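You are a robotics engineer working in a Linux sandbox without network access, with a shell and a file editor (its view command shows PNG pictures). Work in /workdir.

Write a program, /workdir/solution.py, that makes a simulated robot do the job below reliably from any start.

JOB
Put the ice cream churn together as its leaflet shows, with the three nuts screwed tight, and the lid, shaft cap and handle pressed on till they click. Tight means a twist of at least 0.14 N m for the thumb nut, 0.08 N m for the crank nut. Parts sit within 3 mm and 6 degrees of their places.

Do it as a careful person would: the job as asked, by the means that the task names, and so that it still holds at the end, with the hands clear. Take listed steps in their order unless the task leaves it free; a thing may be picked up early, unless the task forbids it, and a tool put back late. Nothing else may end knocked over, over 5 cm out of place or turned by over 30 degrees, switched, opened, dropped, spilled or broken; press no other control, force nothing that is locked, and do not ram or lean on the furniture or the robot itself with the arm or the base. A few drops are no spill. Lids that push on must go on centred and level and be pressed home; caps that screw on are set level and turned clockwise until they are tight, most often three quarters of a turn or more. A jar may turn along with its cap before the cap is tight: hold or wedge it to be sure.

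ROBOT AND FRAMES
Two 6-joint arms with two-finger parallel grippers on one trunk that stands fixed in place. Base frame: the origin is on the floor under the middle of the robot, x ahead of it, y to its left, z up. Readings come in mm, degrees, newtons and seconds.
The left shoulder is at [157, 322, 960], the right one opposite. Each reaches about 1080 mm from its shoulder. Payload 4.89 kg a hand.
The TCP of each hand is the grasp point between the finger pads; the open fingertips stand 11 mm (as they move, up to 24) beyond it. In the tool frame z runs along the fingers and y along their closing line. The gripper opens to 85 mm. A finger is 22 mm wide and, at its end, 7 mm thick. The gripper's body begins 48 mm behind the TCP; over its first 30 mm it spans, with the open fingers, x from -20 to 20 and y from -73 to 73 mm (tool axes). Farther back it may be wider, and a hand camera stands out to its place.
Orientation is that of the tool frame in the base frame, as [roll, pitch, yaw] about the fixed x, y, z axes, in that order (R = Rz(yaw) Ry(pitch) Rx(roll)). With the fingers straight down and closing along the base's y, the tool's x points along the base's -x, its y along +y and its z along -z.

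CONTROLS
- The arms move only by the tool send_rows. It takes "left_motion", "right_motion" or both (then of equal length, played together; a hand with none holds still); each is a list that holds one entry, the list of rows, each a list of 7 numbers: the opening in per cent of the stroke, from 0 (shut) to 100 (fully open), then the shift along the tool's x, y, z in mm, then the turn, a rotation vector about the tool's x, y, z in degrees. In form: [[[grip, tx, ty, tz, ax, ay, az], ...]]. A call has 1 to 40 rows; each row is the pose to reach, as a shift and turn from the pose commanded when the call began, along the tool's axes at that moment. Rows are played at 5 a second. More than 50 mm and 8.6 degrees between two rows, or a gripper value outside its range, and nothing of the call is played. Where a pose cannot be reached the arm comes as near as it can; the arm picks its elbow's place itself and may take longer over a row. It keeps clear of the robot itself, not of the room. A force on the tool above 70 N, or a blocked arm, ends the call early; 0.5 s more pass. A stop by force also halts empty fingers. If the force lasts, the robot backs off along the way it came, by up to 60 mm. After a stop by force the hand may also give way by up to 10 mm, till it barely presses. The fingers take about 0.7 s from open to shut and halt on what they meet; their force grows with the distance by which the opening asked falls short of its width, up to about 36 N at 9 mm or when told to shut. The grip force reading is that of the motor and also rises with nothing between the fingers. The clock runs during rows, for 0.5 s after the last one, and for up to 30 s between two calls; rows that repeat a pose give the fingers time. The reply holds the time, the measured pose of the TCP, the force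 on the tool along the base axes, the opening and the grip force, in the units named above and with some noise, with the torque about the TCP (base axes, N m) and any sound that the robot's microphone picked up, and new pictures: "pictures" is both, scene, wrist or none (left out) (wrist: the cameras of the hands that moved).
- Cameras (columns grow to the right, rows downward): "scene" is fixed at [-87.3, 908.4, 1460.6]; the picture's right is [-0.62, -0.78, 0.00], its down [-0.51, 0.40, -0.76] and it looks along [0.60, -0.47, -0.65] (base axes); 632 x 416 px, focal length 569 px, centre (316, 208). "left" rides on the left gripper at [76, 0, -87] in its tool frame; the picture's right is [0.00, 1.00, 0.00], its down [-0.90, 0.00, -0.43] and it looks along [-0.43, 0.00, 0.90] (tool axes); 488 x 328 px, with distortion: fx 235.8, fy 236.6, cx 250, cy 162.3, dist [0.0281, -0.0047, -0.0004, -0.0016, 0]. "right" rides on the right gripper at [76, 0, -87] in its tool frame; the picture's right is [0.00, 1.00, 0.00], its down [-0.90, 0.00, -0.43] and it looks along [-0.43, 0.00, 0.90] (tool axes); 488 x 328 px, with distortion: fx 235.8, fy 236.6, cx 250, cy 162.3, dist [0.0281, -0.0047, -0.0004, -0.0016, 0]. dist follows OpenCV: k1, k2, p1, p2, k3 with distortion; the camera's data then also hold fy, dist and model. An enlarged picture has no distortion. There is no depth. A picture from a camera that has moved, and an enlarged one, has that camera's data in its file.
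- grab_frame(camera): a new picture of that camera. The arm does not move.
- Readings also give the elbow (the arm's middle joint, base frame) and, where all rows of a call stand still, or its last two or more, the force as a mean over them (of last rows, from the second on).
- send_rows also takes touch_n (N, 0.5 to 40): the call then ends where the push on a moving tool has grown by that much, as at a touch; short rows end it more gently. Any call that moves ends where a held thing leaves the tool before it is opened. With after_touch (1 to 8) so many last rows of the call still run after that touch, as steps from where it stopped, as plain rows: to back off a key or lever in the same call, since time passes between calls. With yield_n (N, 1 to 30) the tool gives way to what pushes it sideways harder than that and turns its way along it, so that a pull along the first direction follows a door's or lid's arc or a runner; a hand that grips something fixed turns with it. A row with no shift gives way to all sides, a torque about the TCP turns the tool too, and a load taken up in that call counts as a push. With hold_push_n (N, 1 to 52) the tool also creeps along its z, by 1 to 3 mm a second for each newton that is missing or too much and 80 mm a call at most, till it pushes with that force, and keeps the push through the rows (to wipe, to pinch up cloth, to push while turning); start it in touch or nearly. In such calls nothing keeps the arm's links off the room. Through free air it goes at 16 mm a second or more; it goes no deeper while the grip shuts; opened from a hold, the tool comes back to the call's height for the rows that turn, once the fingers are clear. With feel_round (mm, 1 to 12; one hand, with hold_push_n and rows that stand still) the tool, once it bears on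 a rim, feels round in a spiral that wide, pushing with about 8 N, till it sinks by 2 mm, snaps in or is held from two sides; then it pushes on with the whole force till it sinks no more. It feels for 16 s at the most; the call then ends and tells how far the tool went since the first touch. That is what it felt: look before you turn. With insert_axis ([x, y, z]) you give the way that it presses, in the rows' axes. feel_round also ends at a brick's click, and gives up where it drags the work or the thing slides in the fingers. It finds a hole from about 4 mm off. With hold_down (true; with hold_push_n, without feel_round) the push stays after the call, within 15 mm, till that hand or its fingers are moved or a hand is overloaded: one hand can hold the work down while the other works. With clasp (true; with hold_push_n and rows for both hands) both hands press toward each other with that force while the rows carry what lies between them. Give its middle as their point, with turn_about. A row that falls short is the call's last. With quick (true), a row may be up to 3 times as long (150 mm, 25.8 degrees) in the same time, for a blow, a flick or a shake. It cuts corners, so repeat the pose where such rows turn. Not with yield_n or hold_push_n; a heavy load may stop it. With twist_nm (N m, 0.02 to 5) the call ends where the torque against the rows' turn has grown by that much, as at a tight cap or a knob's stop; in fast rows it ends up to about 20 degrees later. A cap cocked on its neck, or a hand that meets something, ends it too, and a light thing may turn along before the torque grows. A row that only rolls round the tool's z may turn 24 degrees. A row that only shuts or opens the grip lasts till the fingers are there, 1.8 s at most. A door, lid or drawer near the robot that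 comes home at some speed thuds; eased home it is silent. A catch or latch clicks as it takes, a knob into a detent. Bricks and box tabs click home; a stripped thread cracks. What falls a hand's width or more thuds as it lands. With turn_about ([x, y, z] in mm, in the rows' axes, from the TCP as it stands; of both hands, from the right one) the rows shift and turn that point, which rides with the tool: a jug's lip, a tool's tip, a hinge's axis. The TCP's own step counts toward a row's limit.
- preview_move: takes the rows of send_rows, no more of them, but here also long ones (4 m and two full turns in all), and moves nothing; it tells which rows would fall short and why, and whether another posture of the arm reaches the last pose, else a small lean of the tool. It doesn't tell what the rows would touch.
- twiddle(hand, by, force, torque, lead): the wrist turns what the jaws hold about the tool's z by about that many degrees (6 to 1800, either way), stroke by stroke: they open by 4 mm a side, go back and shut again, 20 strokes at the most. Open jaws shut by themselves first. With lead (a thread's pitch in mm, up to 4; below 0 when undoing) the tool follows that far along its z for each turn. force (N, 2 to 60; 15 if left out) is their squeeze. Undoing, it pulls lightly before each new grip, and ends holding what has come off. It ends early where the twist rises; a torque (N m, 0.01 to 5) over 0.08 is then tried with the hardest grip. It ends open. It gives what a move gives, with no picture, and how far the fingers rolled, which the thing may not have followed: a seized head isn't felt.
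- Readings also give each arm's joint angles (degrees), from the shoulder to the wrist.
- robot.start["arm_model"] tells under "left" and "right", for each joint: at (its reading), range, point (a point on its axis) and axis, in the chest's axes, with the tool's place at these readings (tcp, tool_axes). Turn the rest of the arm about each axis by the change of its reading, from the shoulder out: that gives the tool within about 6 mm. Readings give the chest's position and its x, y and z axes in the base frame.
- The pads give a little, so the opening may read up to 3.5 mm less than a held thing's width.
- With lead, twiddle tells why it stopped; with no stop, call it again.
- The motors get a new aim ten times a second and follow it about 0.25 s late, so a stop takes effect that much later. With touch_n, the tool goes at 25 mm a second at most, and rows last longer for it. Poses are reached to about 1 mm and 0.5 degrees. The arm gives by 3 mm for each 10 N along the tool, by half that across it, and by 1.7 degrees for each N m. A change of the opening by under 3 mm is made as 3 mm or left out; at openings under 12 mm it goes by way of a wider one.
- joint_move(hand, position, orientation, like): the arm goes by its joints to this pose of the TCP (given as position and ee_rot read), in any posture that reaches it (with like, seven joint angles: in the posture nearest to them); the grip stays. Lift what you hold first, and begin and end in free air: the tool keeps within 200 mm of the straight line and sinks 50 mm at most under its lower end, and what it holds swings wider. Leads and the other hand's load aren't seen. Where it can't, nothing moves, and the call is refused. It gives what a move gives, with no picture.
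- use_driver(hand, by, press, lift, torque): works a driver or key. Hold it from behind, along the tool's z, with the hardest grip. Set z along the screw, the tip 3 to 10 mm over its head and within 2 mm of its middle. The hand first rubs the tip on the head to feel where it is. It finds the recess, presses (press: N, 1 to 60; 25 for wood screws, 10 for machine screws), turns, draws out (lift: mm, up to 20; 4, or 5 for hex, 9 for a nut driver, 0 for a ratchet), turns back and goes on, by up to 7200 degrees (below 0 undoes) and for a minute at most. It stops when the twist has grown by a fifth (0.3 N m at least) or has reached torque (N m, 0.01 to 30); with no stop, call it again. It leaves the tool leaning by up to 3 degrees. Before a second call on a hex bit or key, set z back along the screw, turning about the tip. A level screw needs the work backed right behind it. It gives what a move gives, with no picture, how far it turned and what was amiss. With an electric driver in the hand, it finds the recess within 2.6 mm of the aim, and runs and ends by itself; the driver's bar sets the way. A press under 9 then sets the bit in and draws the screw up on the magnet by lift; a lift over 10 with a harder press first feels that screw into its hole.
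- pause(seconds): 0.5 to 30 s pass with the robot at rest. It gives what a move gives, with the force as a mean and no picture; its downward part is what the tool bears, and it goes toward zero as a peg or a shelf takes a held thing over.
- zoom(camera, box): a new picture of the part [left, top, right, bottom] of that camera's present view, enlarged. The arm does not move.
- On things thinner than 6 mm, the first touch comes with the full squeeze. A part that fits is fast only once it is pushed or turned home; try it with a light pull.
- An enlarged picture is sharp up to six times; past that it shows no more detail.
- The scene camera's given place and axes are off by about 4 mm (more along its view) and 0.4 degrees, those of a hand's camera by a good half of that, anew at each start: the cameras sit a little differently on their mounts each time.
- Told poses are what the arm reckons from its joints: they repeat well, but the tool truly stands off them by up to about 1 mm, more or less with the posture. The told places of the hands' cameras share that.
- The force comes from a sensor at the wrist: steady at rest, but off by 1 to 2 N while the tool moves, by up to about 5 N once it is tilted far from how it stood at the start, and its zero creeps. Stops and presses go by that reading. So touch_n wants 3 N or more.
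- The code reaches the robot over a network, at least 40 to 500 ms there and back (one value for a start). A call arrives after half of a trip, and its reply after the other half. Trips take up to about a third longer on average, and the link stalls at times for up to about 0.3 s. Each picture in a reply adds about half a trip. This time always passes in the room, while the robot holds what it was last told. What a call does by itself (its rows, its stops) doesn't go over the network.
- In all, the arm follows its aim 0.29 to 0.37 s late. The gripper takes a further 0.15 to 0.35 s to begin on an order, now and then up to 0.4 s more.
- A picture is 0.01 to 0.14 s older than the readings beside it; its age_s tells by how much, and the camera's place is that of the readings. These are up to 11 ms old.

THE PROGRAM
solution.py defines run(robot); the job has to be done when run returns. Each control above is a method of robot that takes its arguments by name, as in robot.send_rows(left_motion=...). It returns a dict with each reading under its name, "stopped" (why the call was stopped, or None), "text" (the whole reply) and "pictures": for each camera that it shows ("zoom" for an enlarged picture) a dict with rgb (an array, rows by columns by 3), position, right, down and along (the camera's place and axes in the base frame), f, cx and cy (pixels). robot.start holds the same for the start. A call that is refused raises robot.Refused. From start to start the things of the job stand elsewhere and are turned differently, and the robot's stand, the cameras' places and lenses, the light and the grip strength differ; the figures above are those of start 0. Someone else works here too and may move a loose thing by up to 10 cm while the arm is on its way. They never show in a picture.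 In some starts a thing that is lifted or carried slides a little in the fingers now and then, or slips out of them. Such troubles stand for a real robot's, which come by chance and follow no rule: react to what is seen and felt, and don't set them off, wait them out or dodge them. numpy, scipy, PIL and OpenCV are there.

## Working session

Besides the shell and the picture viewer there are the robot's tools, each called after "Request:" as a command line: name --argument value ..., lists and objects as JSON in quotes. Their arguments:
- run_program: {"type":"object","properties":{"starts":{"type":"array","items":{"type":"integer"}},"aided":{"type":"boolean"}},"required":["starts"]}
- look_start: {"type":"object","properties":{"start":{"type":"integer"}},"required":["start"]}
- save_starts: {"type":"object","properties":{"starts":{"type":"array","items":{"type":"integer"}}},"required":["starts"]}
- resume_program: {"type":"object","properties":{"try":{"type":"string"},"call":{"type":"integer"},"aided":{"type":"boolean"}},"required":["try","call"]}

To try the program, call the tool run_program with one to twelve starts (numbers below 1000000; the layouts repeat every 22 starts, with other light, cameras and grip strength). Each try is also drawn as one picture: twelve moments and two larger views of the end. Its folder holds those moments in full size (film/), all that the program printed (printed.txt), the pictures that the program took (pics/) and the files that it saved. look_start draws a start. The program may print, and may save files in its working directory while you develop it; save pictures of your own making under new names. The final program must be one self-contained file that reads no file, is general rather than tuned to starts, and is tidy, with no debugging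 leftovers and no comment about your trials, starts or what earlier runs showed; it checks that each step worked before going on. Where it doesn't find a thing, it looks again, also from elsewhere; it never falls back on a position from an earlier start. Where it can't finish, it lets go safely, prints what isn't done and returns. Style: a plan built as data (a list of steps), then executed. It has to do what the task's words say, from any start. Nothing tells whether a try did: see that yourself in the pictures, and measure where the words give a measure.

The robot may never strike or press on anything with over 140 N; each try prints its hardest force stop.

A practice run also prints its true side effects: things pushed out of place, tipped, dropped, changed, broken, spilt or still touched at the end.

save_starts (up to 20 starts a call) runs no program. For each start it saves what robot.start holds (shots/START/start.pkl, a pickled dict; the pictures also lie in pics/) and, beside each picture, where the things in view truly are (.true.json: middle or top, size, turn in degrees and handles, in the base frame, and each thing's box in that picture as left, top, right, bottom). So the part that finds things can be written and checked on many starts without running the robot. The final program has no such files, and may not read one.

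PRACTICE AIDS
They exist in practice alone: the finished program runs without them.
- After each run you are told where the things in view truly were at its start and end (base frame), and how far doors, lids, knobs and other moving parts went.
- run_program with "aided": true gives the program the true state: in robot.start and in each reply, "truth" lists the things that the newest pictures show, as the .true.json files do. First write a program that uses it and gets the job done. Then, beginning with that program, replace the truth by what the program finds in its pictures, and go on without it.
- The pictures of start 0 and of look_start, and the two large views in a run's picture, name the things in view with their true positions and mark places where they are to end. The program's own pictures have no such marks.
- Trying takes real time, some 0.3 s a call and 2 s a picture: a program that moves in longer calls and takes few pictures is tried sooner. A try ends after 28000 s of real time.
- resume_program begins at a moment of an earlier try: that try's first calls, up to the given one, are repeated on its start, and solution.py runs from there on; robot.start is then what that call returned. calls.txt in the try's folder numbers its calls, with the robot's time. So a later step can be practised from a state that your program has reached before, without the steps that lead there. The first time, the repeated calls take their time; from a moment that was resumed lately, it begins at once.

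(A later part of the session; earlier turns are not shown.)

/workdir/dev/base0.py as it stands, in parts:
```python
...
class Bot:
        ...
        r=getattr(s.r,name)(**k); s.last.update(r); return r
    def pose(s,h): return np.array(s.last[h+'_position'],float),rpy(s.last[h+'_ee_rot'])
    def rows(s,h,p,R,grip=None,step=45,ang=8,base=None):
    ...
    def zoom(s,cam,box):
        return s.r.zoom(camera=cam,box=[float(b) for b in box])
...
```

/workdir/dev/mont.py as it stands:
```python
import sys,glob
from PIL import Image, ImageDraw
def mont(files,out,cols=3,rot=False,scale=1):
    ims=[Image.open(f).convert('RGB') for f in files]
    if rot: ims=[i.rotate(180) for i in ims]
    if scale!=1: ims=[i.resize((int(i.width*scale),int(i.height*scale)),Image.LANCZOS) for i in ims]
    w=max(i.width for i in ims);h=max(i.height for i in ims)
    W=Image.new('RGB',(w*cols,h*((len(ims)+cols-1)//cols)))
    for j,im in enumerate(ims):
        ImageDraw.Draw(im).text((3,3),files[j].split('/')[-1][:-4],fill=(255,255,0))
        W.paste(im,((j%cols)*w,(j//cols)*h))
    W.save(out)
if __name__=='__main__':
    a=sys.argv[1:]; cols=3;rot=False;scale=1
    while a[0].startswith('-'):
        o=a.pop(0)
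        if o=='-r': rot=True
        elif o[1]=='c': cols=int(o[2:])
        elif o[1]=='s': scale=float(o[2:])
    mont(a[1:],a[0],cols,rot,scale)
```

Request:
resume_program --try "010_start0" --call 62 --aided true

```text
start 0: the program ran to its end; ended at 289 s after 43 calls; force stops 0; side effects: none; picture: runs/011_start0/film.png
truly, at the start (base frame, mm): churn tub middle [596.0, 285.0, 820.0], turned -115.0 degrees; churn canister middle [602.0, 532.0, 794.0], turned 4.0 degrees; churn dasher middle [705.0, 643.0, 814.0], turned 12.0 degrees; gear bridge middle [426.0, 439.0, 770.0], turned -105.0 degrees; large gear middle [491.0, 603.0, 745.0], turned -76.0 degrees; small gear middle [522.0, 443.0, 760.0], turned -133.0 degrees; churn crank middle [405.0, 94.0, 753.0], turned -148.0 degrees; canister lid middle [482.0, 711.0, 751.0], turned 81.0 degrees; thumb nut middle [675.0, 739.0, 747.0], turned 8.0 degrees; thumb nut middle [582.0, 416.0, 747.0], turned 84.0 degrees; shaft cap middle [376.0, 713.0, 747.0], turned -59.0 degrees; crank nut middle [558.0, 118.0, 748.0], turned 1.0 degrees; crank handle middle [463.0, 212.0, 752.0], turned -45.0 degrees
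truly, at the end (base frame, mm): churn tub middle [597.0, 285.0, 820.0], turned -114.0 degrees; churn canister middle [597.0, 285.0, 806.0], turned 5.0 degrees; churn dasher middle [603.0, 283.0, 830.0], turned 65.0 degrees; gear bridge middle [597.0, 285.0, 908.0], turned -115.0 degrees; large gear middle [491.0, 603.0, 745.0], turned -76.0 degrees; small gear middle [522.0, 443.0, 760.0], turned -133.0 degrees; churn crank middle [405.0, 94.0, 753.0], turned -148.0 degrees; canister lid middle [597.0, 285.0, 864.0], turned 81.0 degrees; thumb nut middle [675.0, 739.0, 747.0], turned 8.0 degrees; thumb nut middle [628.0, 355.0, 896.0], turned 153.0 degrees; shaft cap middle [376.0, 713.0, 747.0], turned -59.0 degrees; crank nut middle [558.0, 118.0, 748.0], turned 1.0 degrees; crank handle middle [463.0, 212.0, 752.0], turned -45.0 degrees; churn leaflet middle [806.0, 385.0, 873.0], turned -90.0 degrees; carton leaflet middle [1051.0, 415.0, 873.0], turned 90.0 degrees
# 6 grip t 122.0 p [426.5, 440.1, 764.7] [-179.9, 0.2, -105.1] F [-0.9, -0.6, 3.3] M [-0.05, -0.06, -0.06] open 34.0 35.5 :: 
# 14 touch t 135.0 p [596.4, 284.8, 912.9] [-180.0, 0.1, -115.2] F [-0.2, 0.7, 1.6] M [-0.05, -0.03, 0.01] open 34.0 36.2 :: stopped in row 14 (left hand): touch
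# 17 push t 138.1 p [596.6, 284.7, 912.9] [-179.9, 0.2, -115.2] F [-0.6, 2.4, 9.9] M [0.0, 0.0, 0.01] open 34.0 35.6 :: 
   T churn tub [596.0, 285.0, 820.0] -115.0 0 [740.0, 900.0]
   T gear bridge [596.0, 283.0, 918.0] -115.0 0 [888.0, 948.0]
# 19 grip t 141.1 p [596.5, 284.7, 912.9] [-179.9, 0.2, -115.2] F [-0.2, 0.2, 0.8] M [-0.03, -0.03, 0.01] open 50.8 0.1 :: 
MOVE left [ 596.  285. 1000.] err [ 0.   0.3 -3.9] None
   T gear bridge [596.0, 284.0, 908.0] -115.0 0 [878.0, 938.0]
# 25 grip t 152.2 p [582.1, 416.2, 768.1] [-179.9, 0.1, 160.1] F [0.3, 0.1, 1.7] M [-0.02, 0.07, 0.01] open 19.6 35.6 :: 
# 32 touch t 162.2 p [628.7, 353.9, 923.4] [180.0, 0.1, 160.0] F [0.5, 0.8, 1.4] M [-0.13, 0.07, 0.03] open 19.6 35.6 :: stopped in row 9 (left hand): touch
   T thumb nut [675.0, 739.0, 747.0] 8.0 0 [740.0, 754.0]
   T thumb nut [628.0, 354.0, 902.0] 94.0 0 [895.0, 909.0]
# 36 push t 165.8 p [628.7, 353.9, 923.4] [180.0, 0.1, 160.0] F [0.4, 1.0, 3.4] M [-0.17, 0.13, 0.03] open 19.6 35.8 :: 
# 37 twiddle t 219.0 p [627.7, 354.1, 921.5] [179.7, 0.6, 159.9] F [0.0, 0.1, 0.4] M [-0.02, -0.01, 0.01] open 29.6 0.1 :: fingers rolled: 720.0 | strokes: 6
   T thumb nut [675.0, 739.0, 747.0] 8.0 0 [740.0, 754.0]
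   T thumb nut [628.0, 354.0, 900.0] 93.0 0 [893.0, 907.0]
# 41 twiddle t 287.1 p [627.9, 355.4, 917.7] [179.1, -0.1, 40.1] F [-0.1, 0.4, 0.3] M [-0.05, -0.03, 0.0] open 29.6 0.0 :: fingers rolled: 1020.0 | strokes: 7
   T churn tub [597.0, 285.0, 820.0] -114.0 0 [740.0, 900.0]
   T thumb nut [675.0, 739.0, 747.0] 8.0 0 [740.0, 754.0]
   T thumb nut [628.0, 355.0, 896.0] 153.0 0 [889.0, 903.0]
```

```bash
cd /workdir; D=$(ls -d runs/* | tail -1); echo $D; head -c -1900 $D/printed.txt | cut -c1-420; tail -1 $D/calls.txt; python3 dev/mont.py -r -c4 tmp/a.png $(ls $D/pics/*zoom.png | tail -8)
```

```text
runs/011_start0
# 6 gr
105 288.6 s zoom
```

View /workdir/tmp/a.png

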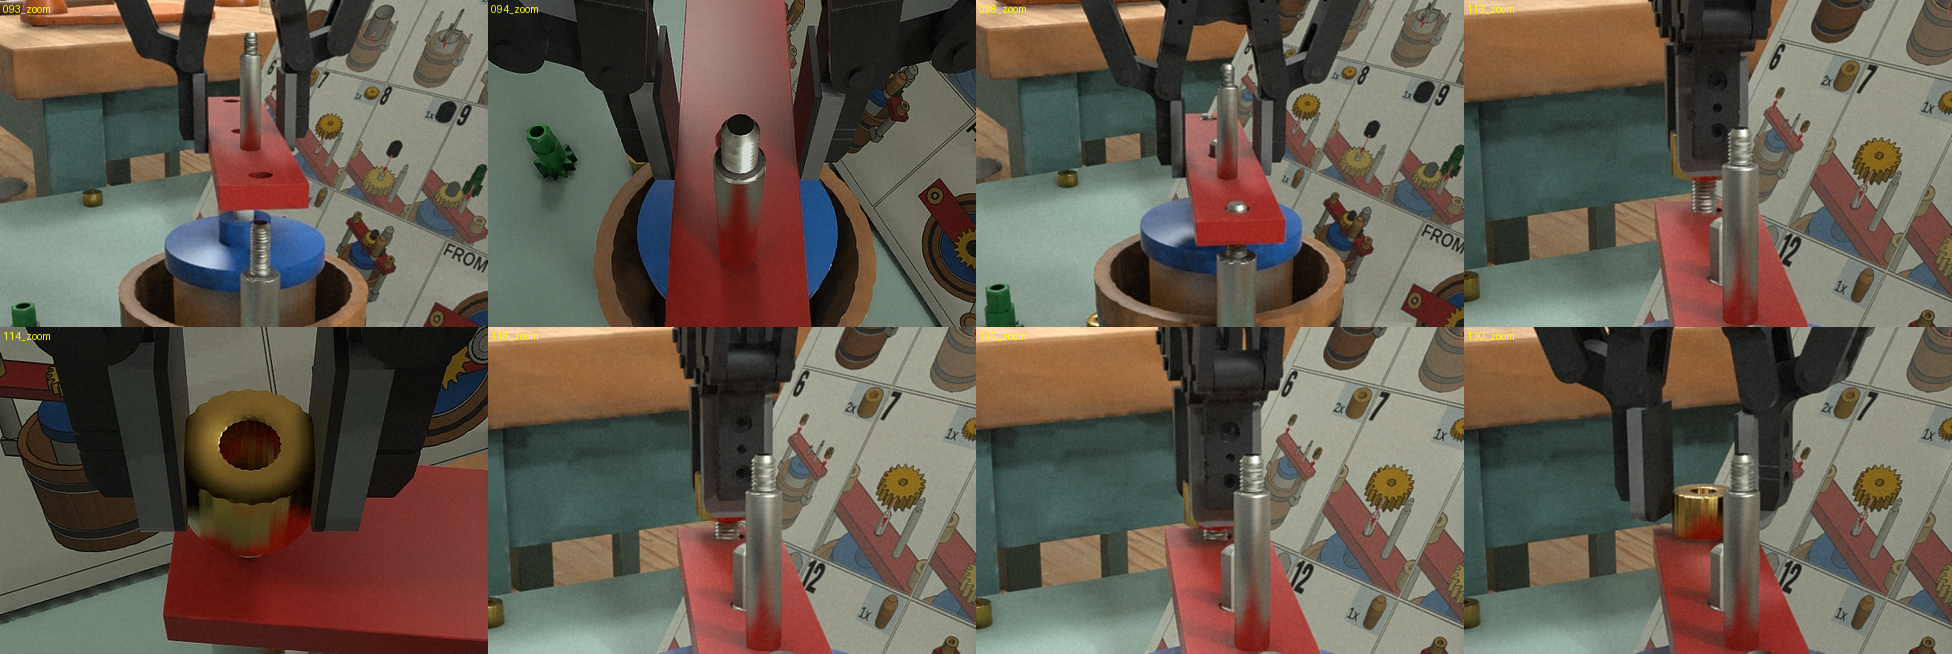

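```bash
cd /workdir
cat > dev/vis.py <<'EOF'
import cv2
import numpy as np
from scipy.spatial.transform import Rotation

UP = np.array([0.0, 0.0, 1.0])


def turn(axis, degrees):
    return Rotation.from_euler(axis, degrees, degrees=True).as_matrix()


def rotvec(matrix):
    return Rotation.from_matrix(matrix).as_rotvec(degrees=True)


def from_rotvec(degrees):
    return Rotation.from_rotvec(degrees, degrees=True).as_matrix()


def heading(degrees):
    return np.array([np.cos(np.radians(degrees)), np.sin(np.radians(degrees)), 0.0])


def bearing(vector):
    return float(np.degrees(np.arctan2(vector[1], vector[0])))


def wrap(degrees, period=360.0):
    return (degrees + period / 2) % period - period / 2


def unit(vector):
    return vector / np.maximum(np.linalg.norm(vector, axis=-1, keepdims=True), 1e-9)


class Pose:
    """A rigid placement: position p (mm) and axes R."""

    def __init__(self, p=(0, 0, 0), R=None):
        self.p = np.array(p, float)
        self.R = np.eye(3) if R is None else np.array(R, float)

    def __matmul__(self, other):
        return Pose(self.p + self.R @ other.p, self.R @ other.R)

    def __call__(self, points):
        return np.asarray(points, float) @ self.R.T + self.p

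    def inv(self):
        return Pose(-self.R.T @ self.p, self.R.T)

    def shifted(self, shift):
        return Pose(self.p + shift, self.R)

    @property
    def yaw(self):
        return bearing(self.R[:, 0])

    @property
    def tilt(self):
        return float(np.degrees(np.arccos(np.clip(self.R[2, 2], -1, 1))))


def upright(p, yaw=0.0):
    return Pose(p, turn("z", yaw))


# ---------------------------------------------------------------- shapes

class Solid:
    """A cone frustum (outline None) or tapered prism along z; a hole if hollow."""

    def __init__(self, z0, z1, r0, r1=None, outline=None, at=(0, 0), hollow=False):
        self.z0, self.z1, self.r0, self.r1 = z0, z1, r0, r0 if r1 is None else r1
        self.at, self.hollow, self.outline = np.array(at, float), hollow, outline
        self.reach = max(self.r0, self.r1)
        if outline is not None:
            angles = np.arctan2(outline[:, 1], outline[:, 0])
            self.outline, self.angles = outline[np.argsort(angles)], np.sort(angles)
            sides = np.roll(self.outline, -1, 0) - self.outline
            self.normals = unit(np.c_[sides[:, 1], -sides[:, 0]])
            self.offsets = (self.normals * self.outline).sum(1)
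            self.reach *= np.linalg.norm(outline, axis=1).max()

    def holds(self, points, margin):
        """Which points lie deeper than margin inside."""
        x, y, z = points[:, 0] - self.at[0], points[:, 1] - self.at[1], points[:, 2]
        reach = self.reach - margin
        inside = (z > self.z0 + margin) & (z < self.z1 - margin) & (x * x + y * y < reach * reach)
        near = np.flatnonzero(inside)
        x, y = x[near], y[near]
        size = self.r0 + (self.r1 - self.r0) * (z[near] - self.z0) / (self.z1 - self.z0)
        if self.outline is None:
            inside[near] = np.hypot(x, y) < size - margin
        else:
            side = np.searchsorted(self.angles, np.arctan2(y, x)) - 1
            out = self.normals[side, 0] * x + self.normals[side, 1] * y
            inside[near] = out < self.offsets[side] * size - margin
        return inside

    def edges(self, eye, pitch):
        """Points and tangents on the edges and on the outline as seen from eye."""
        centre = np.append(self.at, 0.0)
        lines, points, tangents = [], [], []
        if self.outline is None:
            for z, r in ((self.z0, self.r0), (self.z1, self.r1)):
                a = np.linspace(0, 2 * np.pi, max(12, int(2 * np.pi * r / pitch)), endpoint=False)
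                points.append(centre + np.c_[r * np.cos(a), r * np.sin(a), np.full(len(a), z)])
                tangents.append(np.c_[-np.sin(a), np.cos(a), np.zeros(len(a))])
            to_eye = eye - centre
            slope = (self.r1 - self.r0) / (self.z1 - self.z0)
            cosine = (self.r0 + slope * (to_eye[2] - self.z0)) / max(np.hypot(*to_eye[:2]), 1e-6)
            if abs(cosine) < 0.98 and not self.hollow:
                for sign in (-1, 1):
                    out = heading(bearing(to_eye) + sign * np.degrees(np.arccos(cosine)))
                    lines.append((out * self.r0 + UP * self.z0, out * self.r1 + UP * self.z1))
        else:
            low, high = (np.c_[self.outline * r, np.full(len(self.outline), z)]
                         for z, r in ((self.z0, self.r0), (self.z1, self.r1)))
            lines = [*zip(low, np.roll(low, -1, 0)), *zip(high, np.roll(high, -1, 0)), *zip(low, high)]
        for a, b in lines:
            length = np.linalg.norm(b - a)
            count = int(length / pitch + 0.5)
            if count:
                points.append(centre + a + np.outer((np.arange(count) + 0.5) / count, b - a))
                tangents.append(np.tile((b - a) / length, (count, 1)))
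        return points, tangents


def hexagon(phase=0.0):
    """Corners of a hexagon that is 1 across its flats."""
    return np.array([heading(phase + 60 * k)[:2] for k in range(6)]) / np.sqrt(3)


def block(x0, x1, half_y, z0, z1, yaw=0.0):
    half_x, spin = (x1 - x0) / 2, turn("z", yaw)[:2, :2]
    corners = np.array([[1, 1], [-1, 1], [-1, -1], [1, -1]]) * [half_x, half_y]
    return Solid(z0, z1, 1.0, outline=corners @ spin.T, at=spin @ [x0 + half_x, 0])


def cogs(count, flank):
    """Outline of a gear from its tooth flank, given as (radius, half width) pairs."""
    tooth = np.array([(r, -w) for r, w in flank] + [(r, w) for r, w in flank[::-1]])
    return np.vstack([tooth @ turn("z", 360 * k / count)[:2, :2].T for k in range(count)])


def lathe(*profile, at=(0, 0)):
    """Frusta through the (height, radius) pairs."""
    return [Solid(z0, z1, r0, r1, at=at) for (z0, r0), (z1, r1) in zip(profile, profile[1:]) if z1 > z0]


class Shape:
    """Solids and holes, applied in their order. period is the turn about z that repeats it."""

    def __init__(self, solids, period=0.0):
        self.solids, self.period = solids, period
        self.height = max(s.z1 for s in solids if not s.hollow)
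        self.radius = max(np.hypot(*s.at) + s.reach for s in solids)
        self.size = np.hypot(self.radius, self.height / 2)
        self.centre = UP * self.height / 2

    def holds(self, points, margin=0.15):
        inside = np.zeros(len(points), bool)
        for solid in self.solids:
            if solid.hollow:
                inside &= ~solid.holds(points, -margin)
            else:
                inside |= solid.holds(points, margin) | (
                    solid.holds(points + UP * 2 * margin, margin) & self.under(solid, points, margin))
        return inside

    def under(self, solid, points, margin):
        return points[:, 2] > solid.z0 - margin * (1 if solid.z0 > 0 else -1)

    def hides(self, points, eye):
        """Which points this shape covers from eye (all in the shape's frame)."""
        rays = unit(eye - points)
        middle = ((self.centre - points) * rays).sum(1)
        miss = ((self.centre - points) ** 2).sum(1) - middle ** 2
        half = np.sqrt(np.maximum(self.size ** 2 - miss, 0))
        near, far = np.maximum(middle - half, 0.5), middle + half
        hidden = np.zeros(len(points), bool)
        crossing = np.flatnonzero(far > near)
        if len(crossing):
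            steps = np.linspace(0, 1, 60) ** 1.3
            reach = near[crossing, None] + (far - near)[crossing, None] * steps
            probes = points[crossing, None] + rays[crossing, None] * reach[..., None]
            hidden[crossing] = self.holds(probes.reshape(-1, 3)).reshape(reach.shape).any(1)
        return hidden

    def edges(self, eye, pitch):
        found = [solid.edges(eye, pitch) for solid in self.solids]
        points = np.vstack([p for part, _ in found for p in part])
        tangents = np.vstack([t for _, part in found for t in part])
        _, keep = np.unique(np.round(points * 4), axis=0, return_index=True)
        points, tangents = points[keep], tangents[keep]
        seen = self.holds(points, -0.3) & ~self.hides(points, eye)
        return points[seen], tangents[seen]


# ---------------------------------------------------------------- pictures

class View:
    """A picture without distortion and the camera that took it."""

    def __init__(self, picture, mount=None):
        self.rgb = np.asarray(picture["rgb"])
        self.f, self.centre = picture["f"], np.array([picture["cx"], picture["cy"]]) - 0.5
        axes = np.array([picture["right"], picture["down"], picture["along"]]).T
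        self.told = Pose(picture["position"], Rotation.from_matrix(axes).as_matrix())
        self.camera = self.told @ (mount or Pose())
        self.height, self.width = self.rgb.shape[:2]
        self.tone = np.log(cv2.GaussianBlur(self.rgb.astype(np.float32), (0, 0), 0.9) + 14)
        self.blockers = []
        self.maps = {}

    def project(self, points):
        local = (points - self.camera.p) @ self.camera.R
        return self.centre + self.f * local[..., :2] / np.maximum(local[..., 2:], 1.0)

    def ray(self, pixels):
        flat = (np.asarray(pixels, float) - self.centre) / self.f
        return unit(np.concatenate([flat, np.ones_like(flat[..., :1])], -1) @ self.camera.R.T)

    def scale(self, point):
        """mm per pixel at a point."""
        return max((point - self.camera.p) @ self.camera.R[:, 2], 1.0) / self.f

    def within(self, pixels, border=2):
        return ((pixels >= border) & (pixels <= np.array([self.width, self.height]) - 1 - border)).all(-1)

    def sample(self, image, pixels):
        pixels = pixels.astype(np.float32)
        return cv2.remap(image, pixels[..., 0], pixels[..., 1], cv2.INTER_LINEAR, borderMode=cv2.BORDER_REPLICATE)

    def outline(self, shape, pose, spacing, others=()):
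        """The shape's edge points in sight (base frame), their pixels and their pixel normals."""
        eye = self.camera.p
        points, tangents = shape.edges(pose.inv()(eye), spacing * self.scale(pose(shape.centre)))
        points, tangents = pose(points), tangents @ pose.R.T
        pixels = self.project(points)
        along = self.project(points + tangents * 0.1) - pixels
        keep = self.within(pixels) & (np.linalg.norm(along, axis=1) * self.scale(pose.p) > 0.03)
        for other, place in (*self.blockers, *others):
            back = place.inv()
            keep[keep] = ~other.hides(back(points[keep]), back(eye))
        along = unit(along[keep])
        return points[keep], pixels[keep], np.c_[-along[:, 1], along[:, 0]]

    def edge_offsets(self, pixels, normals, span):
        """For each point the offset along its normal of the likeliest edge, and that edge's strength."""
        steps = np.arange(-span - 2, span + 3.0)
        line = pixels[:, None] + normals[:, None] * steps[None, :, None]
        beside = normals[:, None, ::-1] * [1.5, -1.5]
        tone = sum(self.sample(self.tone, line + k * beside) for k in (-1, 0, 1)) / 3
        slope = np.linalg.norm(tone[:, 2:] - tone[:, :-2], axis=2)
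        before, here, after = slope[:, :-2], slope[:, 1:-1], slope[:, 2:]
        peaks = np.where((here >= before) & (here > after), here / (here + EDGE), 0)
        best = np.argmax(peaks * np.exp(-(steps[2:-2] / span) ** 2), axis=1)
        rows = np.arange(len(best))
        a, b, c = before[rows, best], here[rows, best], after[rows, best]
        offsets = steps[2:-2][best] + np.clip(0.5 * (a - c) / np.minimum(a - 2 * b + c, -1e-6), -1, 1)
        return offsets, np.clip(2.5 * peaks[rows, best] - 0.6, 0, 1)

    def edge_maps(self, blur):
        """Edge strength for 8 directions of the normal, spread by blur pixels."""
        if blur not in self.maps:
            gx, gy = (cv2.Sobel(self.tone, cv2.CV_32F, *order, scale=0.25) for order in ((1, 0), (0, 1)))
            xx, xy, yy = (gx * gx).sum(2), (gx * gy).sum(2), (gy * gy).sum(2)
            full = np.sqrt(xx + yy) + 1e-6
            crisp = np.maximum(full - 0.8 * cv2.GaussianBlur(full, (0, 0), 3), 0)
            strength = np.clip(2.5 * crisp / (crisp + 0.5 * EDGE) - 0.6, 0, 1)
            disc = cv2.getStructuringElement(cv2.MORPH_ELLIPSE, (2 * blur + 1, 2 * blur + 1))
            maps = []
            for angle in np.arange(8) * np.pi / 8:
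                c, s = np.cos(angle), np.sin(angle)
                share = (xx * c * c + 2 * xy * c * s + yy * s * s) / full ** 2
                wide = cv2.dilate((strength * share ** 4).astype(np.float32), disc)
                maps.append(cv2.GaussianBlur(wide, (0, 0), 0.5 * blur + 0.3))
            maps = np.array(maps)
            self.maps[blur] = maps - 0.5 * maps.mean(0)
        return self.maps[blur]


EDGE = 0.12


def edge_terms(view, shape, pose, outline, span):
    """Weighted normal equations of one view: rows for the shape's pose and for the camera's."""
    points = pose(outline[0])
    pixels, normals = view.project(points), outline[1]
    offsets, strength = view.edge_offsets(pixels, normals, span)
    local = (points - view.camera.p) @ view.camera.R
    slope = np.c_[normals, -(normals * local[:, :2]).sum(1) / local[:, 2]] * view.f / local[:, 2:]
    world = slope @ view.camera.R.T
    by_pose = np.c_[world, np.radians(np.cross(points - pose.p, world))]
    by_camera = -np.c_[slope, np.radians(np.cross(local, slope))]
    weights = strength / (1 + (offsets / (0.3 * span + 0.2)) ** 2) ** 2
    return by_pose, by_camera, offsets, weights, strength


def local_outline(view, shape, pose, others=(), spacing=5):
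    points, _, normals = view.outline(shape, pose, spacing, others)
    return pose.inv()(points), normals


def nudged(pose, step):
    return Pose(pose.p + step[:3], from_rotvec(step[3:]) @ pose.R)


def fit(shape, pose, views, spread, others=(), spans=(6, 4, 2), axes=np.eye(3), prior=None):
    """Draw the shape onto the edges in the views. spread: how far it may go (3 mm, 3 degrees) along axes.

    Returns the pose and the share of its edges that the pictures confirm."""
    prior = prior or pose
    both = np.kron(np.eye(2), axes)
    stiffness = both @ np.diag(1 / np.square(np.array(spread, float))) @ both.T
    quality = 0.0
    for span in spans:
        outlines = [(view, local_outline(view, shape, pose, others)) for view in views]
        outlines = [(view, outline) for view, outline in outlines if len(outline[0]) > 8]
        if not outlines:
            return pose, 0.0
        for _ in range(4):
            hessian = stiffness.copy()
            gradient = stiffness @ np.r_[prior.p - pose.p, rotvec(prior.R @ pose.R.T)]
            matches = []
            for view, outline in outlines:
                rows, _, offsets, weights, strength = edge_terms(view, shape, pose, outline, span)
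                hessian += (rows.T * weights) @ rows * 0.25
                gradient += (rows.T * weights) @ offsets * 0.25
                matches.append(strength * (np.abs(offsets) < 1.3))
            pose = nudged(pose, np.linalg.solve(hessian, gradient))
            quality = float(np.concatenate(matches).mean())
    return pose, quality


def search(shape, poses, views, shifts, step, others=()):
    """The best of the poses under any of the shifts, by how many edges it meets."""
    best = (-1.0, poses[0])
    for pose in poses:
        total, count = np.zeros(len(shifts)), 0
        for view in views:
            scale = view.scale(pose(shape.centre))
            blur = int(np.clip(round(0.5 * step / scale), 1, 6))
            points, pixels, normals = view.outline(shape, pose, max(3, shape.size / scale / 12), others)
            if len(points) < 6:
                continue
            maps = view.edge_maps(blur)
            bins = np.round(np.arctan2(normals[:, 1], normals[:, 0]) * 8 / np.pi).astype(int) % 8
            spots = np.rint(view.project(points[None] + shifts[:, None])).astype(int)
            total += maps[bins, spots[..., 1].clip(0, view.height - 1), spots[..., 0].clip(0, view.width - 1)].sum(1)
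            count += len(points)
        if count and total.max() / count > best[0]:
            best = (total.max() / count, pose.shifted(shifts[np.argmax(total)]))
    return best[1], best[0]


def disc_of(radius, step, axes=np.eye(3)):
    line = np.arange(-int(radius / step), int(radius / step) + 1) * step
    grid = np.array([(x, y) for x in line for y in line if np.hypot(x, y) <= radius])
    return grid @ axes[:, :2].T
EOF
cat > dev/shapes.py <<'EOF'

def make_shapes(D):
    posts = [s for x in (-76, 76) for s in lathe((D['post0'], D['postr']), (138, D['postr']), (138, D['studr']), (158.5, D['studr']), (160, D['studtip']), at=(x, 0))]
    return {
    "tub": Shape([*lathe((0, D['tubfoot']), (D['tubh'], D['tubr'])), Solid(12, D['tubh'], D['tubin0'], D['tubin'], hollow=True), *posts], 180),
    "canister": Shape([Solid(0, 108, D['canr']), Solid(4, 108, D['canin'], hollow=True)]),
    "dasher": Shape([Solid(0, 132, D['shaft']), Solid(132, 147.5, D['dhex'], outline=hexagon(D['dph'])), Solid(147.5, 149, D['dhex'], D['dhex2'], outline=hexagon(D['dph'])),
                     *[block(x0, x1, D['bw'], z0, z1, 120 * k) for k in range(3)
                       for x0, x1, z0, z1 in ((D['bin'], D['bout'], 0, D['bh']), (4, D['bin'], D['b0'], D['b1']), (4, D['bin'], D['b2'], D['b3']), (4, D['bin'], D['b4'], D['bh']))]], 120),
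    "lid": Shape([*lathe((0, D['lidr']), (D['lidh'], D['lidr']), (D['lidh'], D['hubr']), (23, D['hubr'])), Solid(0, 23, D['lidhole'], hollow=True)]),
    "bridge": Shape([block(-D['brl'], D['brl'], D['brw'], 0, D['brh']), *[Solid(0, D['brh'], r, at=(x, 0), hollow=True) for x, r in ((-76, D['brhole']), (0, D['brmid']), (76, D['brhole']))],
                     *lathe((D['brh'], D['pinr']), (D['pinh'], D['pinr']), (D['pinh'], 3), (59, 3), (60, 2), at=(D['pinx'], 0))], 360),
    "thumb nut": Shape([Solid(0, 14, D['nutr']), Solid(0, 14, D['nuthole'], hollow=True)]),
    "large gear": Shape([Solid(0, 10, 1, outline=cogs(18, [(D['g0'], D['gw0']), (D['g1'], D['gw1']), (D['g2'], D['gw2'])])), Solid(0, 10, D['ghex'], outline=hexagon(D['gph']), hollow=True)], 60),
    "cap": Shape(lathe((0, D['capr']), (D['caph'], D['capr']), (14, D['captop']))),
    "small gear": Shape([Solid(0, D['sgh'], 1, outline=cogs(9, [(D['s0'], D['sw0']), (D['s1'], D['sw1']), (D['s2'], D['sw2'])])), Solid(D['sgh'], D['shub'], D['shubr']),
                         Solid(D['shub'], D['sch'], D['shex'], outline=hexagon(D['sph'])), Solid(D['sch'], 40, D['shex'], D['shex2'], outline=hexagon(D['sph'])), Solid(0, 40, D['sbore'], hollow=True)], 120),
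    "crank": Shape([Solid(0, D['chubh'], D['chub']), block(D['chub'] - 1, D['cl'] - 7, D['cw'], D['ca0'], D['ca1']), Solid(0, D['chubh'], D['chex'], outline=hexagon(D['cph']), hollow=True),
                    *lathe((0, D['cend']), (D['cendh'], D['cend']), (D['cendh'], D['cpin']), (26, D['cpin']), (27, D['cpin2']), at=(D['cl'], 0))], 360),
    "crank nut": Shape(lathe((0, D['cnr']), (D['cnh'], D['cnr']), (16, D['cntop']))),
    "handle": Shape(lathe((0, D['h0']), (D['hz1'], D['h1']), (D['hz2'], D['h2']), (37, D['h3']))),
    }
DIMS = dict(post0=90, postr=8, studr=4, studtip=2.8, tubfoot=56, tubh=100, tubr=63, tubin0=49, tubin=55, canr=36, canin=33.5, shaft=5, dhex=8, dhex2=6, dph=30, bw=1.5, bin=27, bout=31, bh=92, b0=2,b1=10,b2=42,b3=50,b4=85,
  lidr=40, lidh=11, hubr=13, lidhole=5.7, brl=89, brw=17, brh=10, brhole=4.8, brmid=5.6, pinr=4, pinh=51, pinx=33.75, nutr=10.2, nuthole=4.4, g0=19.4, gw0=2.2, g1=22.5, gw1=1.5, g2=24.6, gw2=0.7, ghex=8.8, gph=30,
  capr=10, caph=11, captop=7, sgh=10, s0=8.2, sw0=2, s1=11.25, sw1=1.5, s2=14, sw2=0.6, shub=28, shubr=9, sch=38.5, shex=14, shex2=12, sph=0, sbore=4.4, chubh=12, chub=13, cl=66, cw=6, ca0=0, ca1=7, chex=14.8, cph=30, cend=9, cendh=9, cpin=3.5, cpin2=2.5,
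  cnr=10.7, cnh=10, cntop=6, h0=9, hz1=20, h1=12, hz2=30, h2=13, h3=7)
EOF
cat > dev/tools.py <<'EOF'
import json,glob,sys
from PIL import Image
exec(open('/workdir/dev/vis.py').read()); exec(open('/workdir/dev/shapes.py').read())
def load(path,mount=None):
    p=json.load(open(path[:-4]+'.json')); p['rgb']=np.array(Image.open(path).convert('RGB')); return View(p,mount)
def draw(view,items,k=1,others=()):
    im=cv2.resize(view.rgb,None,fx=k,fy=k,interpolation=cv2.INTER_CUBIC)
    for shape,pose in items:
        _,px,_=view.outline(shape,pose,5,others)
        for u,v in px: cv2.circle(im,(int((u+.5)*k),int((v+.5)*k)),1 if k>1 else 0,(255,0,255),-1)
    return im
def sheet(ims,cols,out='/workdir/tmp/a.png',rot=True):
    ims=[np.ascontiguousarray(i[::-1,::-1]) if rot else i for i in ims]
    while len(ims)%cols: ims.append(ims[0]*0)
    Image.fromarray(np.vstack([np.hstack(ims[i:i+cols]) for i in range(0,len(ims),cols)])).save(out)
EOF
cat > dev/fitdims.py <<'EOF'
exec(open('/workdir/dev/tools.py').read())
import time
F=sorted(glob.glob('runs/007_start0/pics/*zoom.png'))
names=['tub','canister','dasher','bridge','large gear','small gear','crank','lid','thumb nut','thumb nut','cap','crank nut','handle']
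init=[(596,285,-115),(602,532,0),(703.5,650,-78),(426,439,-105),(491,603,-76),(522,443,-133),(405+26.5*.848,94+26.5*.53,-148),(482,711,0),(675,739,0),(582,416,0),(376,713,0),(558,118,0),(463,212,0)]
S=make_shapes(DIMS); ims=[]
for i,(n,(x,y,a)) in enumerate(zip(names,init)):
    if n=='handle' or i==9: continue
    for f in F[2*i:2*i+2]:
        t=time.time(); v=load(f); p=upright([x,y,740],a)
        p,s=search(S[n],[p],[v],disc_of(8,1),1)
        p,q=fit(S[n],p,[v],[5,5,3,.01,.01,5 if S[n].period else .01])
        print(n,p.p.round(2),round(p.yaw,1),round(s,2),round(q,2),round(time.time()-t,2))
        ims.append(draw(v,[(S[n],p)]))
sheet(ims[:12],4); sheet(ims[12:],4,'tmp/b.png')
EOF
python3 dev/fitdims.py
```

```text
tub [596.72 284.31 737.82] -114.8 0.54 0.77 0.12
tub [597.88 284.26 739.14] -114.7 0.54 0.81 0.08
canister [602.69 531.87 734.43] -0.0 0.45 0.7 0.05
canister [604.16 531.96 739.15] -0.0 0.64 0.8 0.05
dasher [703.72 649.22 740.41] -78.9 0.59 0.71 0.11
dasher [702.42 649.75 739.18] -77.6 0.49 0.56 0.11
bridge [427.18 438.13 738.68] -104.9 0.64 0.9 0.06
bridge [428.16 437.97 738.59] -104.9 0.57 0.87 0.06
large gear [491.72 602.45 740.58] -76.1 0.71 1.0 0.09
large gear [491.54 602.69 740.58] -76.2 0.6 0.8 0.1
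small gear [523.85 444.05 740.  ] -133.2 0.37 0.32 0.09
small gear [523.19 443.85 740.49] -134.6 0.32 0.3 0.09
crank [429.37 111.05 742.94] -147.7 0.54 0.46 0.06
crank [426.62 111.98 742.19] -148.1 0.35 0.47 0.06
lid [482.61 710.82 737.33] -0.0 0.71 0.91 0.05
lid [484.65 710.65 738.44] 0.0 0.73 0.93 0.06
thumb nut [675.48 738.51 739.81] 0.0 0.64 0.92 0.05
thumb nut [676.39 738.63 739.44] 0.0 0.73 0.96 0.05
cap [376.8  713.02 737.82] -0.0 0.77 0.96 0.05
cap [379.46 713.05 737.47] -0.0 0.74 0.88 0.05
crank nut [555.39 118.05 742.36] 0.0 0.56 0.76 0.05
crank nut [551.82 118.28 743.19] -0.0 0.61 0.69 0.05
```

View /workdir/tmp/a.png

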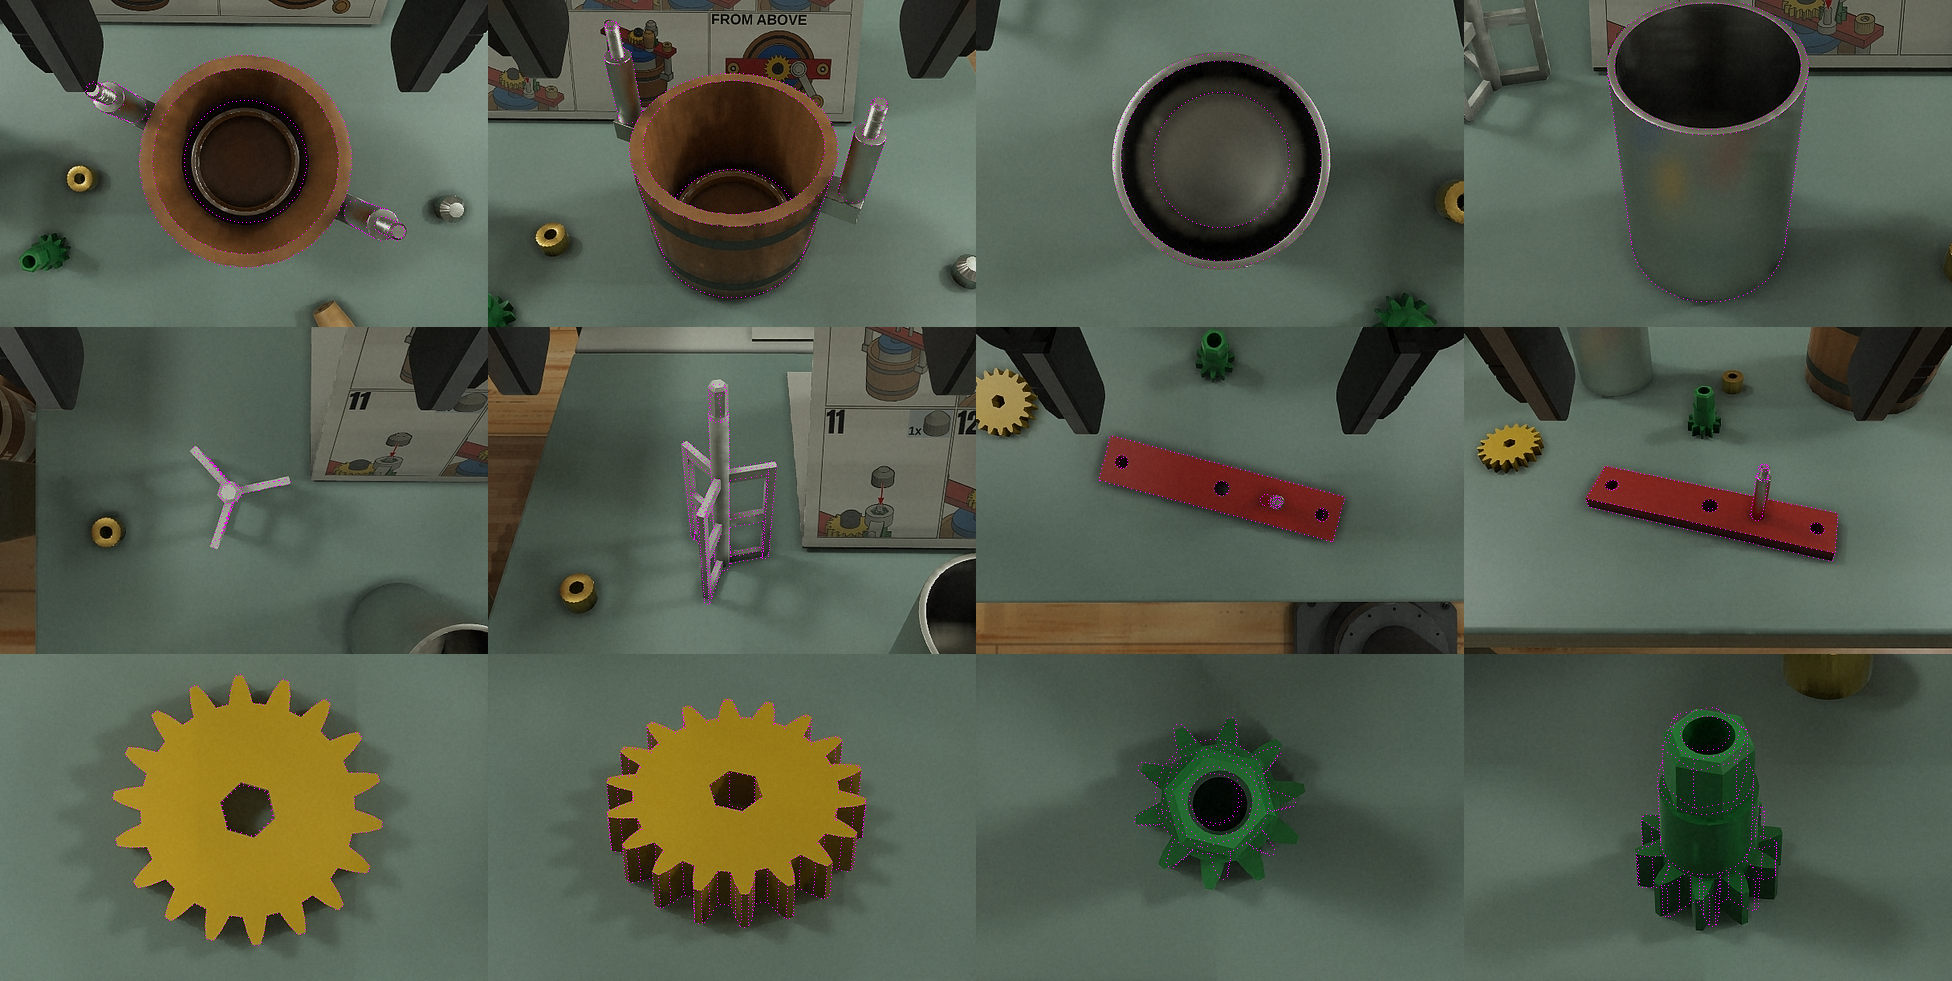

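```bash
cd /workdir; python3 - <<'EOF'
import pickle,numpy as np,cv2,sys
sys.path.insert(0,'dev')
from ortho import *
from PIL import Image
ims=[]
for s,c in ((22,'scene'),(39,'scene'),(28,'scene'),(28,'left'),(17,'left'),(6,'left')):
    d=pickle.load(open(f'shots/{s}/start.pkl','rb')); p=d['pictures'][c]
    im=np.zeros((416,632,3),np.uint8); h,w=p['rgb'].shape[:2]; im[:h,:w]=p['rgb']; ims.append(im)
Image.fromarray(np.vstack([np.hstack(ims[:3]),np.hstack(ims[3:])])).save('tmp/a.png')
EOF
```

```text
(no output)
```

View /workdir/tmp/a.png

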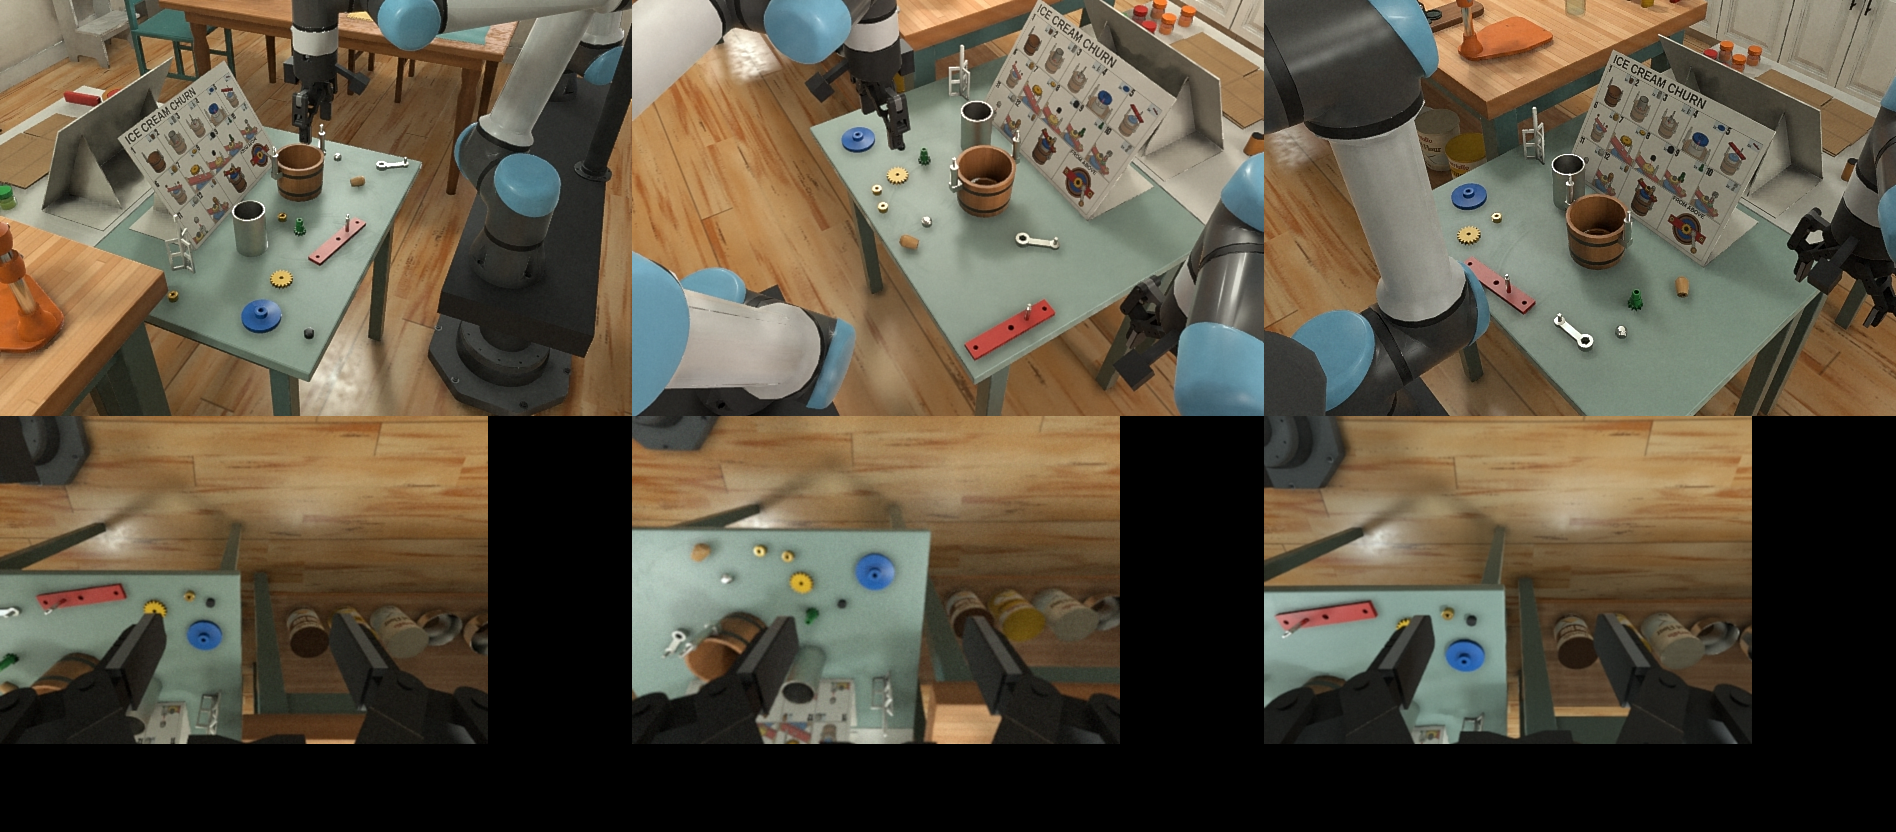

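```bash
cd /workdir; python3 - <<'EOF'
import pickle,numpy as np
def cam(s): return pickle.load(open(f'shots/{s}/start.pkl','rb'))['pictures']['scene']
def ray(c,u,v):
    d=c['along']+c['right']*(u-c['cx'])/c['f']+c['down']*(v-c['cy'])/c['f']; return c['position'],d/np.linalg.norm(d)
def tri(*obs):
    A=np.zeros((3,3));b=np.zeros(3)
    for s,u,v in obs:
        o,d=ray(cam(s),u,v); M=np.eye(3)-np.outer(d,d); A+=M;b+=M@o
    return np.linalg.solve(A,b).round()
def onz(s,u,v,z):
    o,d=ray(cam(s),u,v); return (o+d*(z-o[2])/d[2]).round()
print('bench',tri((22,163,270),(0,85,236)),onz(22,163,270,900),onz(0,85,236,900))
print('table 0',onz(22,308,376,740),onz(22,421,162,740),onz(22,96,246,740))
print('leaflet',tri((22,118,136),(0,125,66)),onz(22,118,136,1005),onz(22,228,62,1005),onz(22,195,249,740))
print('L6 bench',tri((28,1487-1264,108),(6,78,176)) if 0 else '',onz(28,1487-1264,108,900),onz(28,1487-1264,108,920),'press',onz(28,1460-1264,50,900),onz(28,1555-1264,38,900))
print('L17 table',onz(39,811-632,128,740),onz(39,976-632,381,740))
EOF
python3 dev/ortho.py 22 28 39 23 24 26 27 29 32
```

```text
bench [635. 788. 865.] [613. 810. 900.] [588. 797. 900.]
table 0 [329. 806. 740.] [332.  44. 740.] [922. 685. 740.]
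leaflet [870. 588. 992.] [ 855.  602. 1005.] [ 834.  193. 1005.] [708. 601. 740.]
L6 bench  [607. 865. 900.] [591. 839. 920.] press [ 710. 1129.  900.] [ 934. 1014.  900.]
L17 table [397. 989. 740.] [395. 231. 740.]
```

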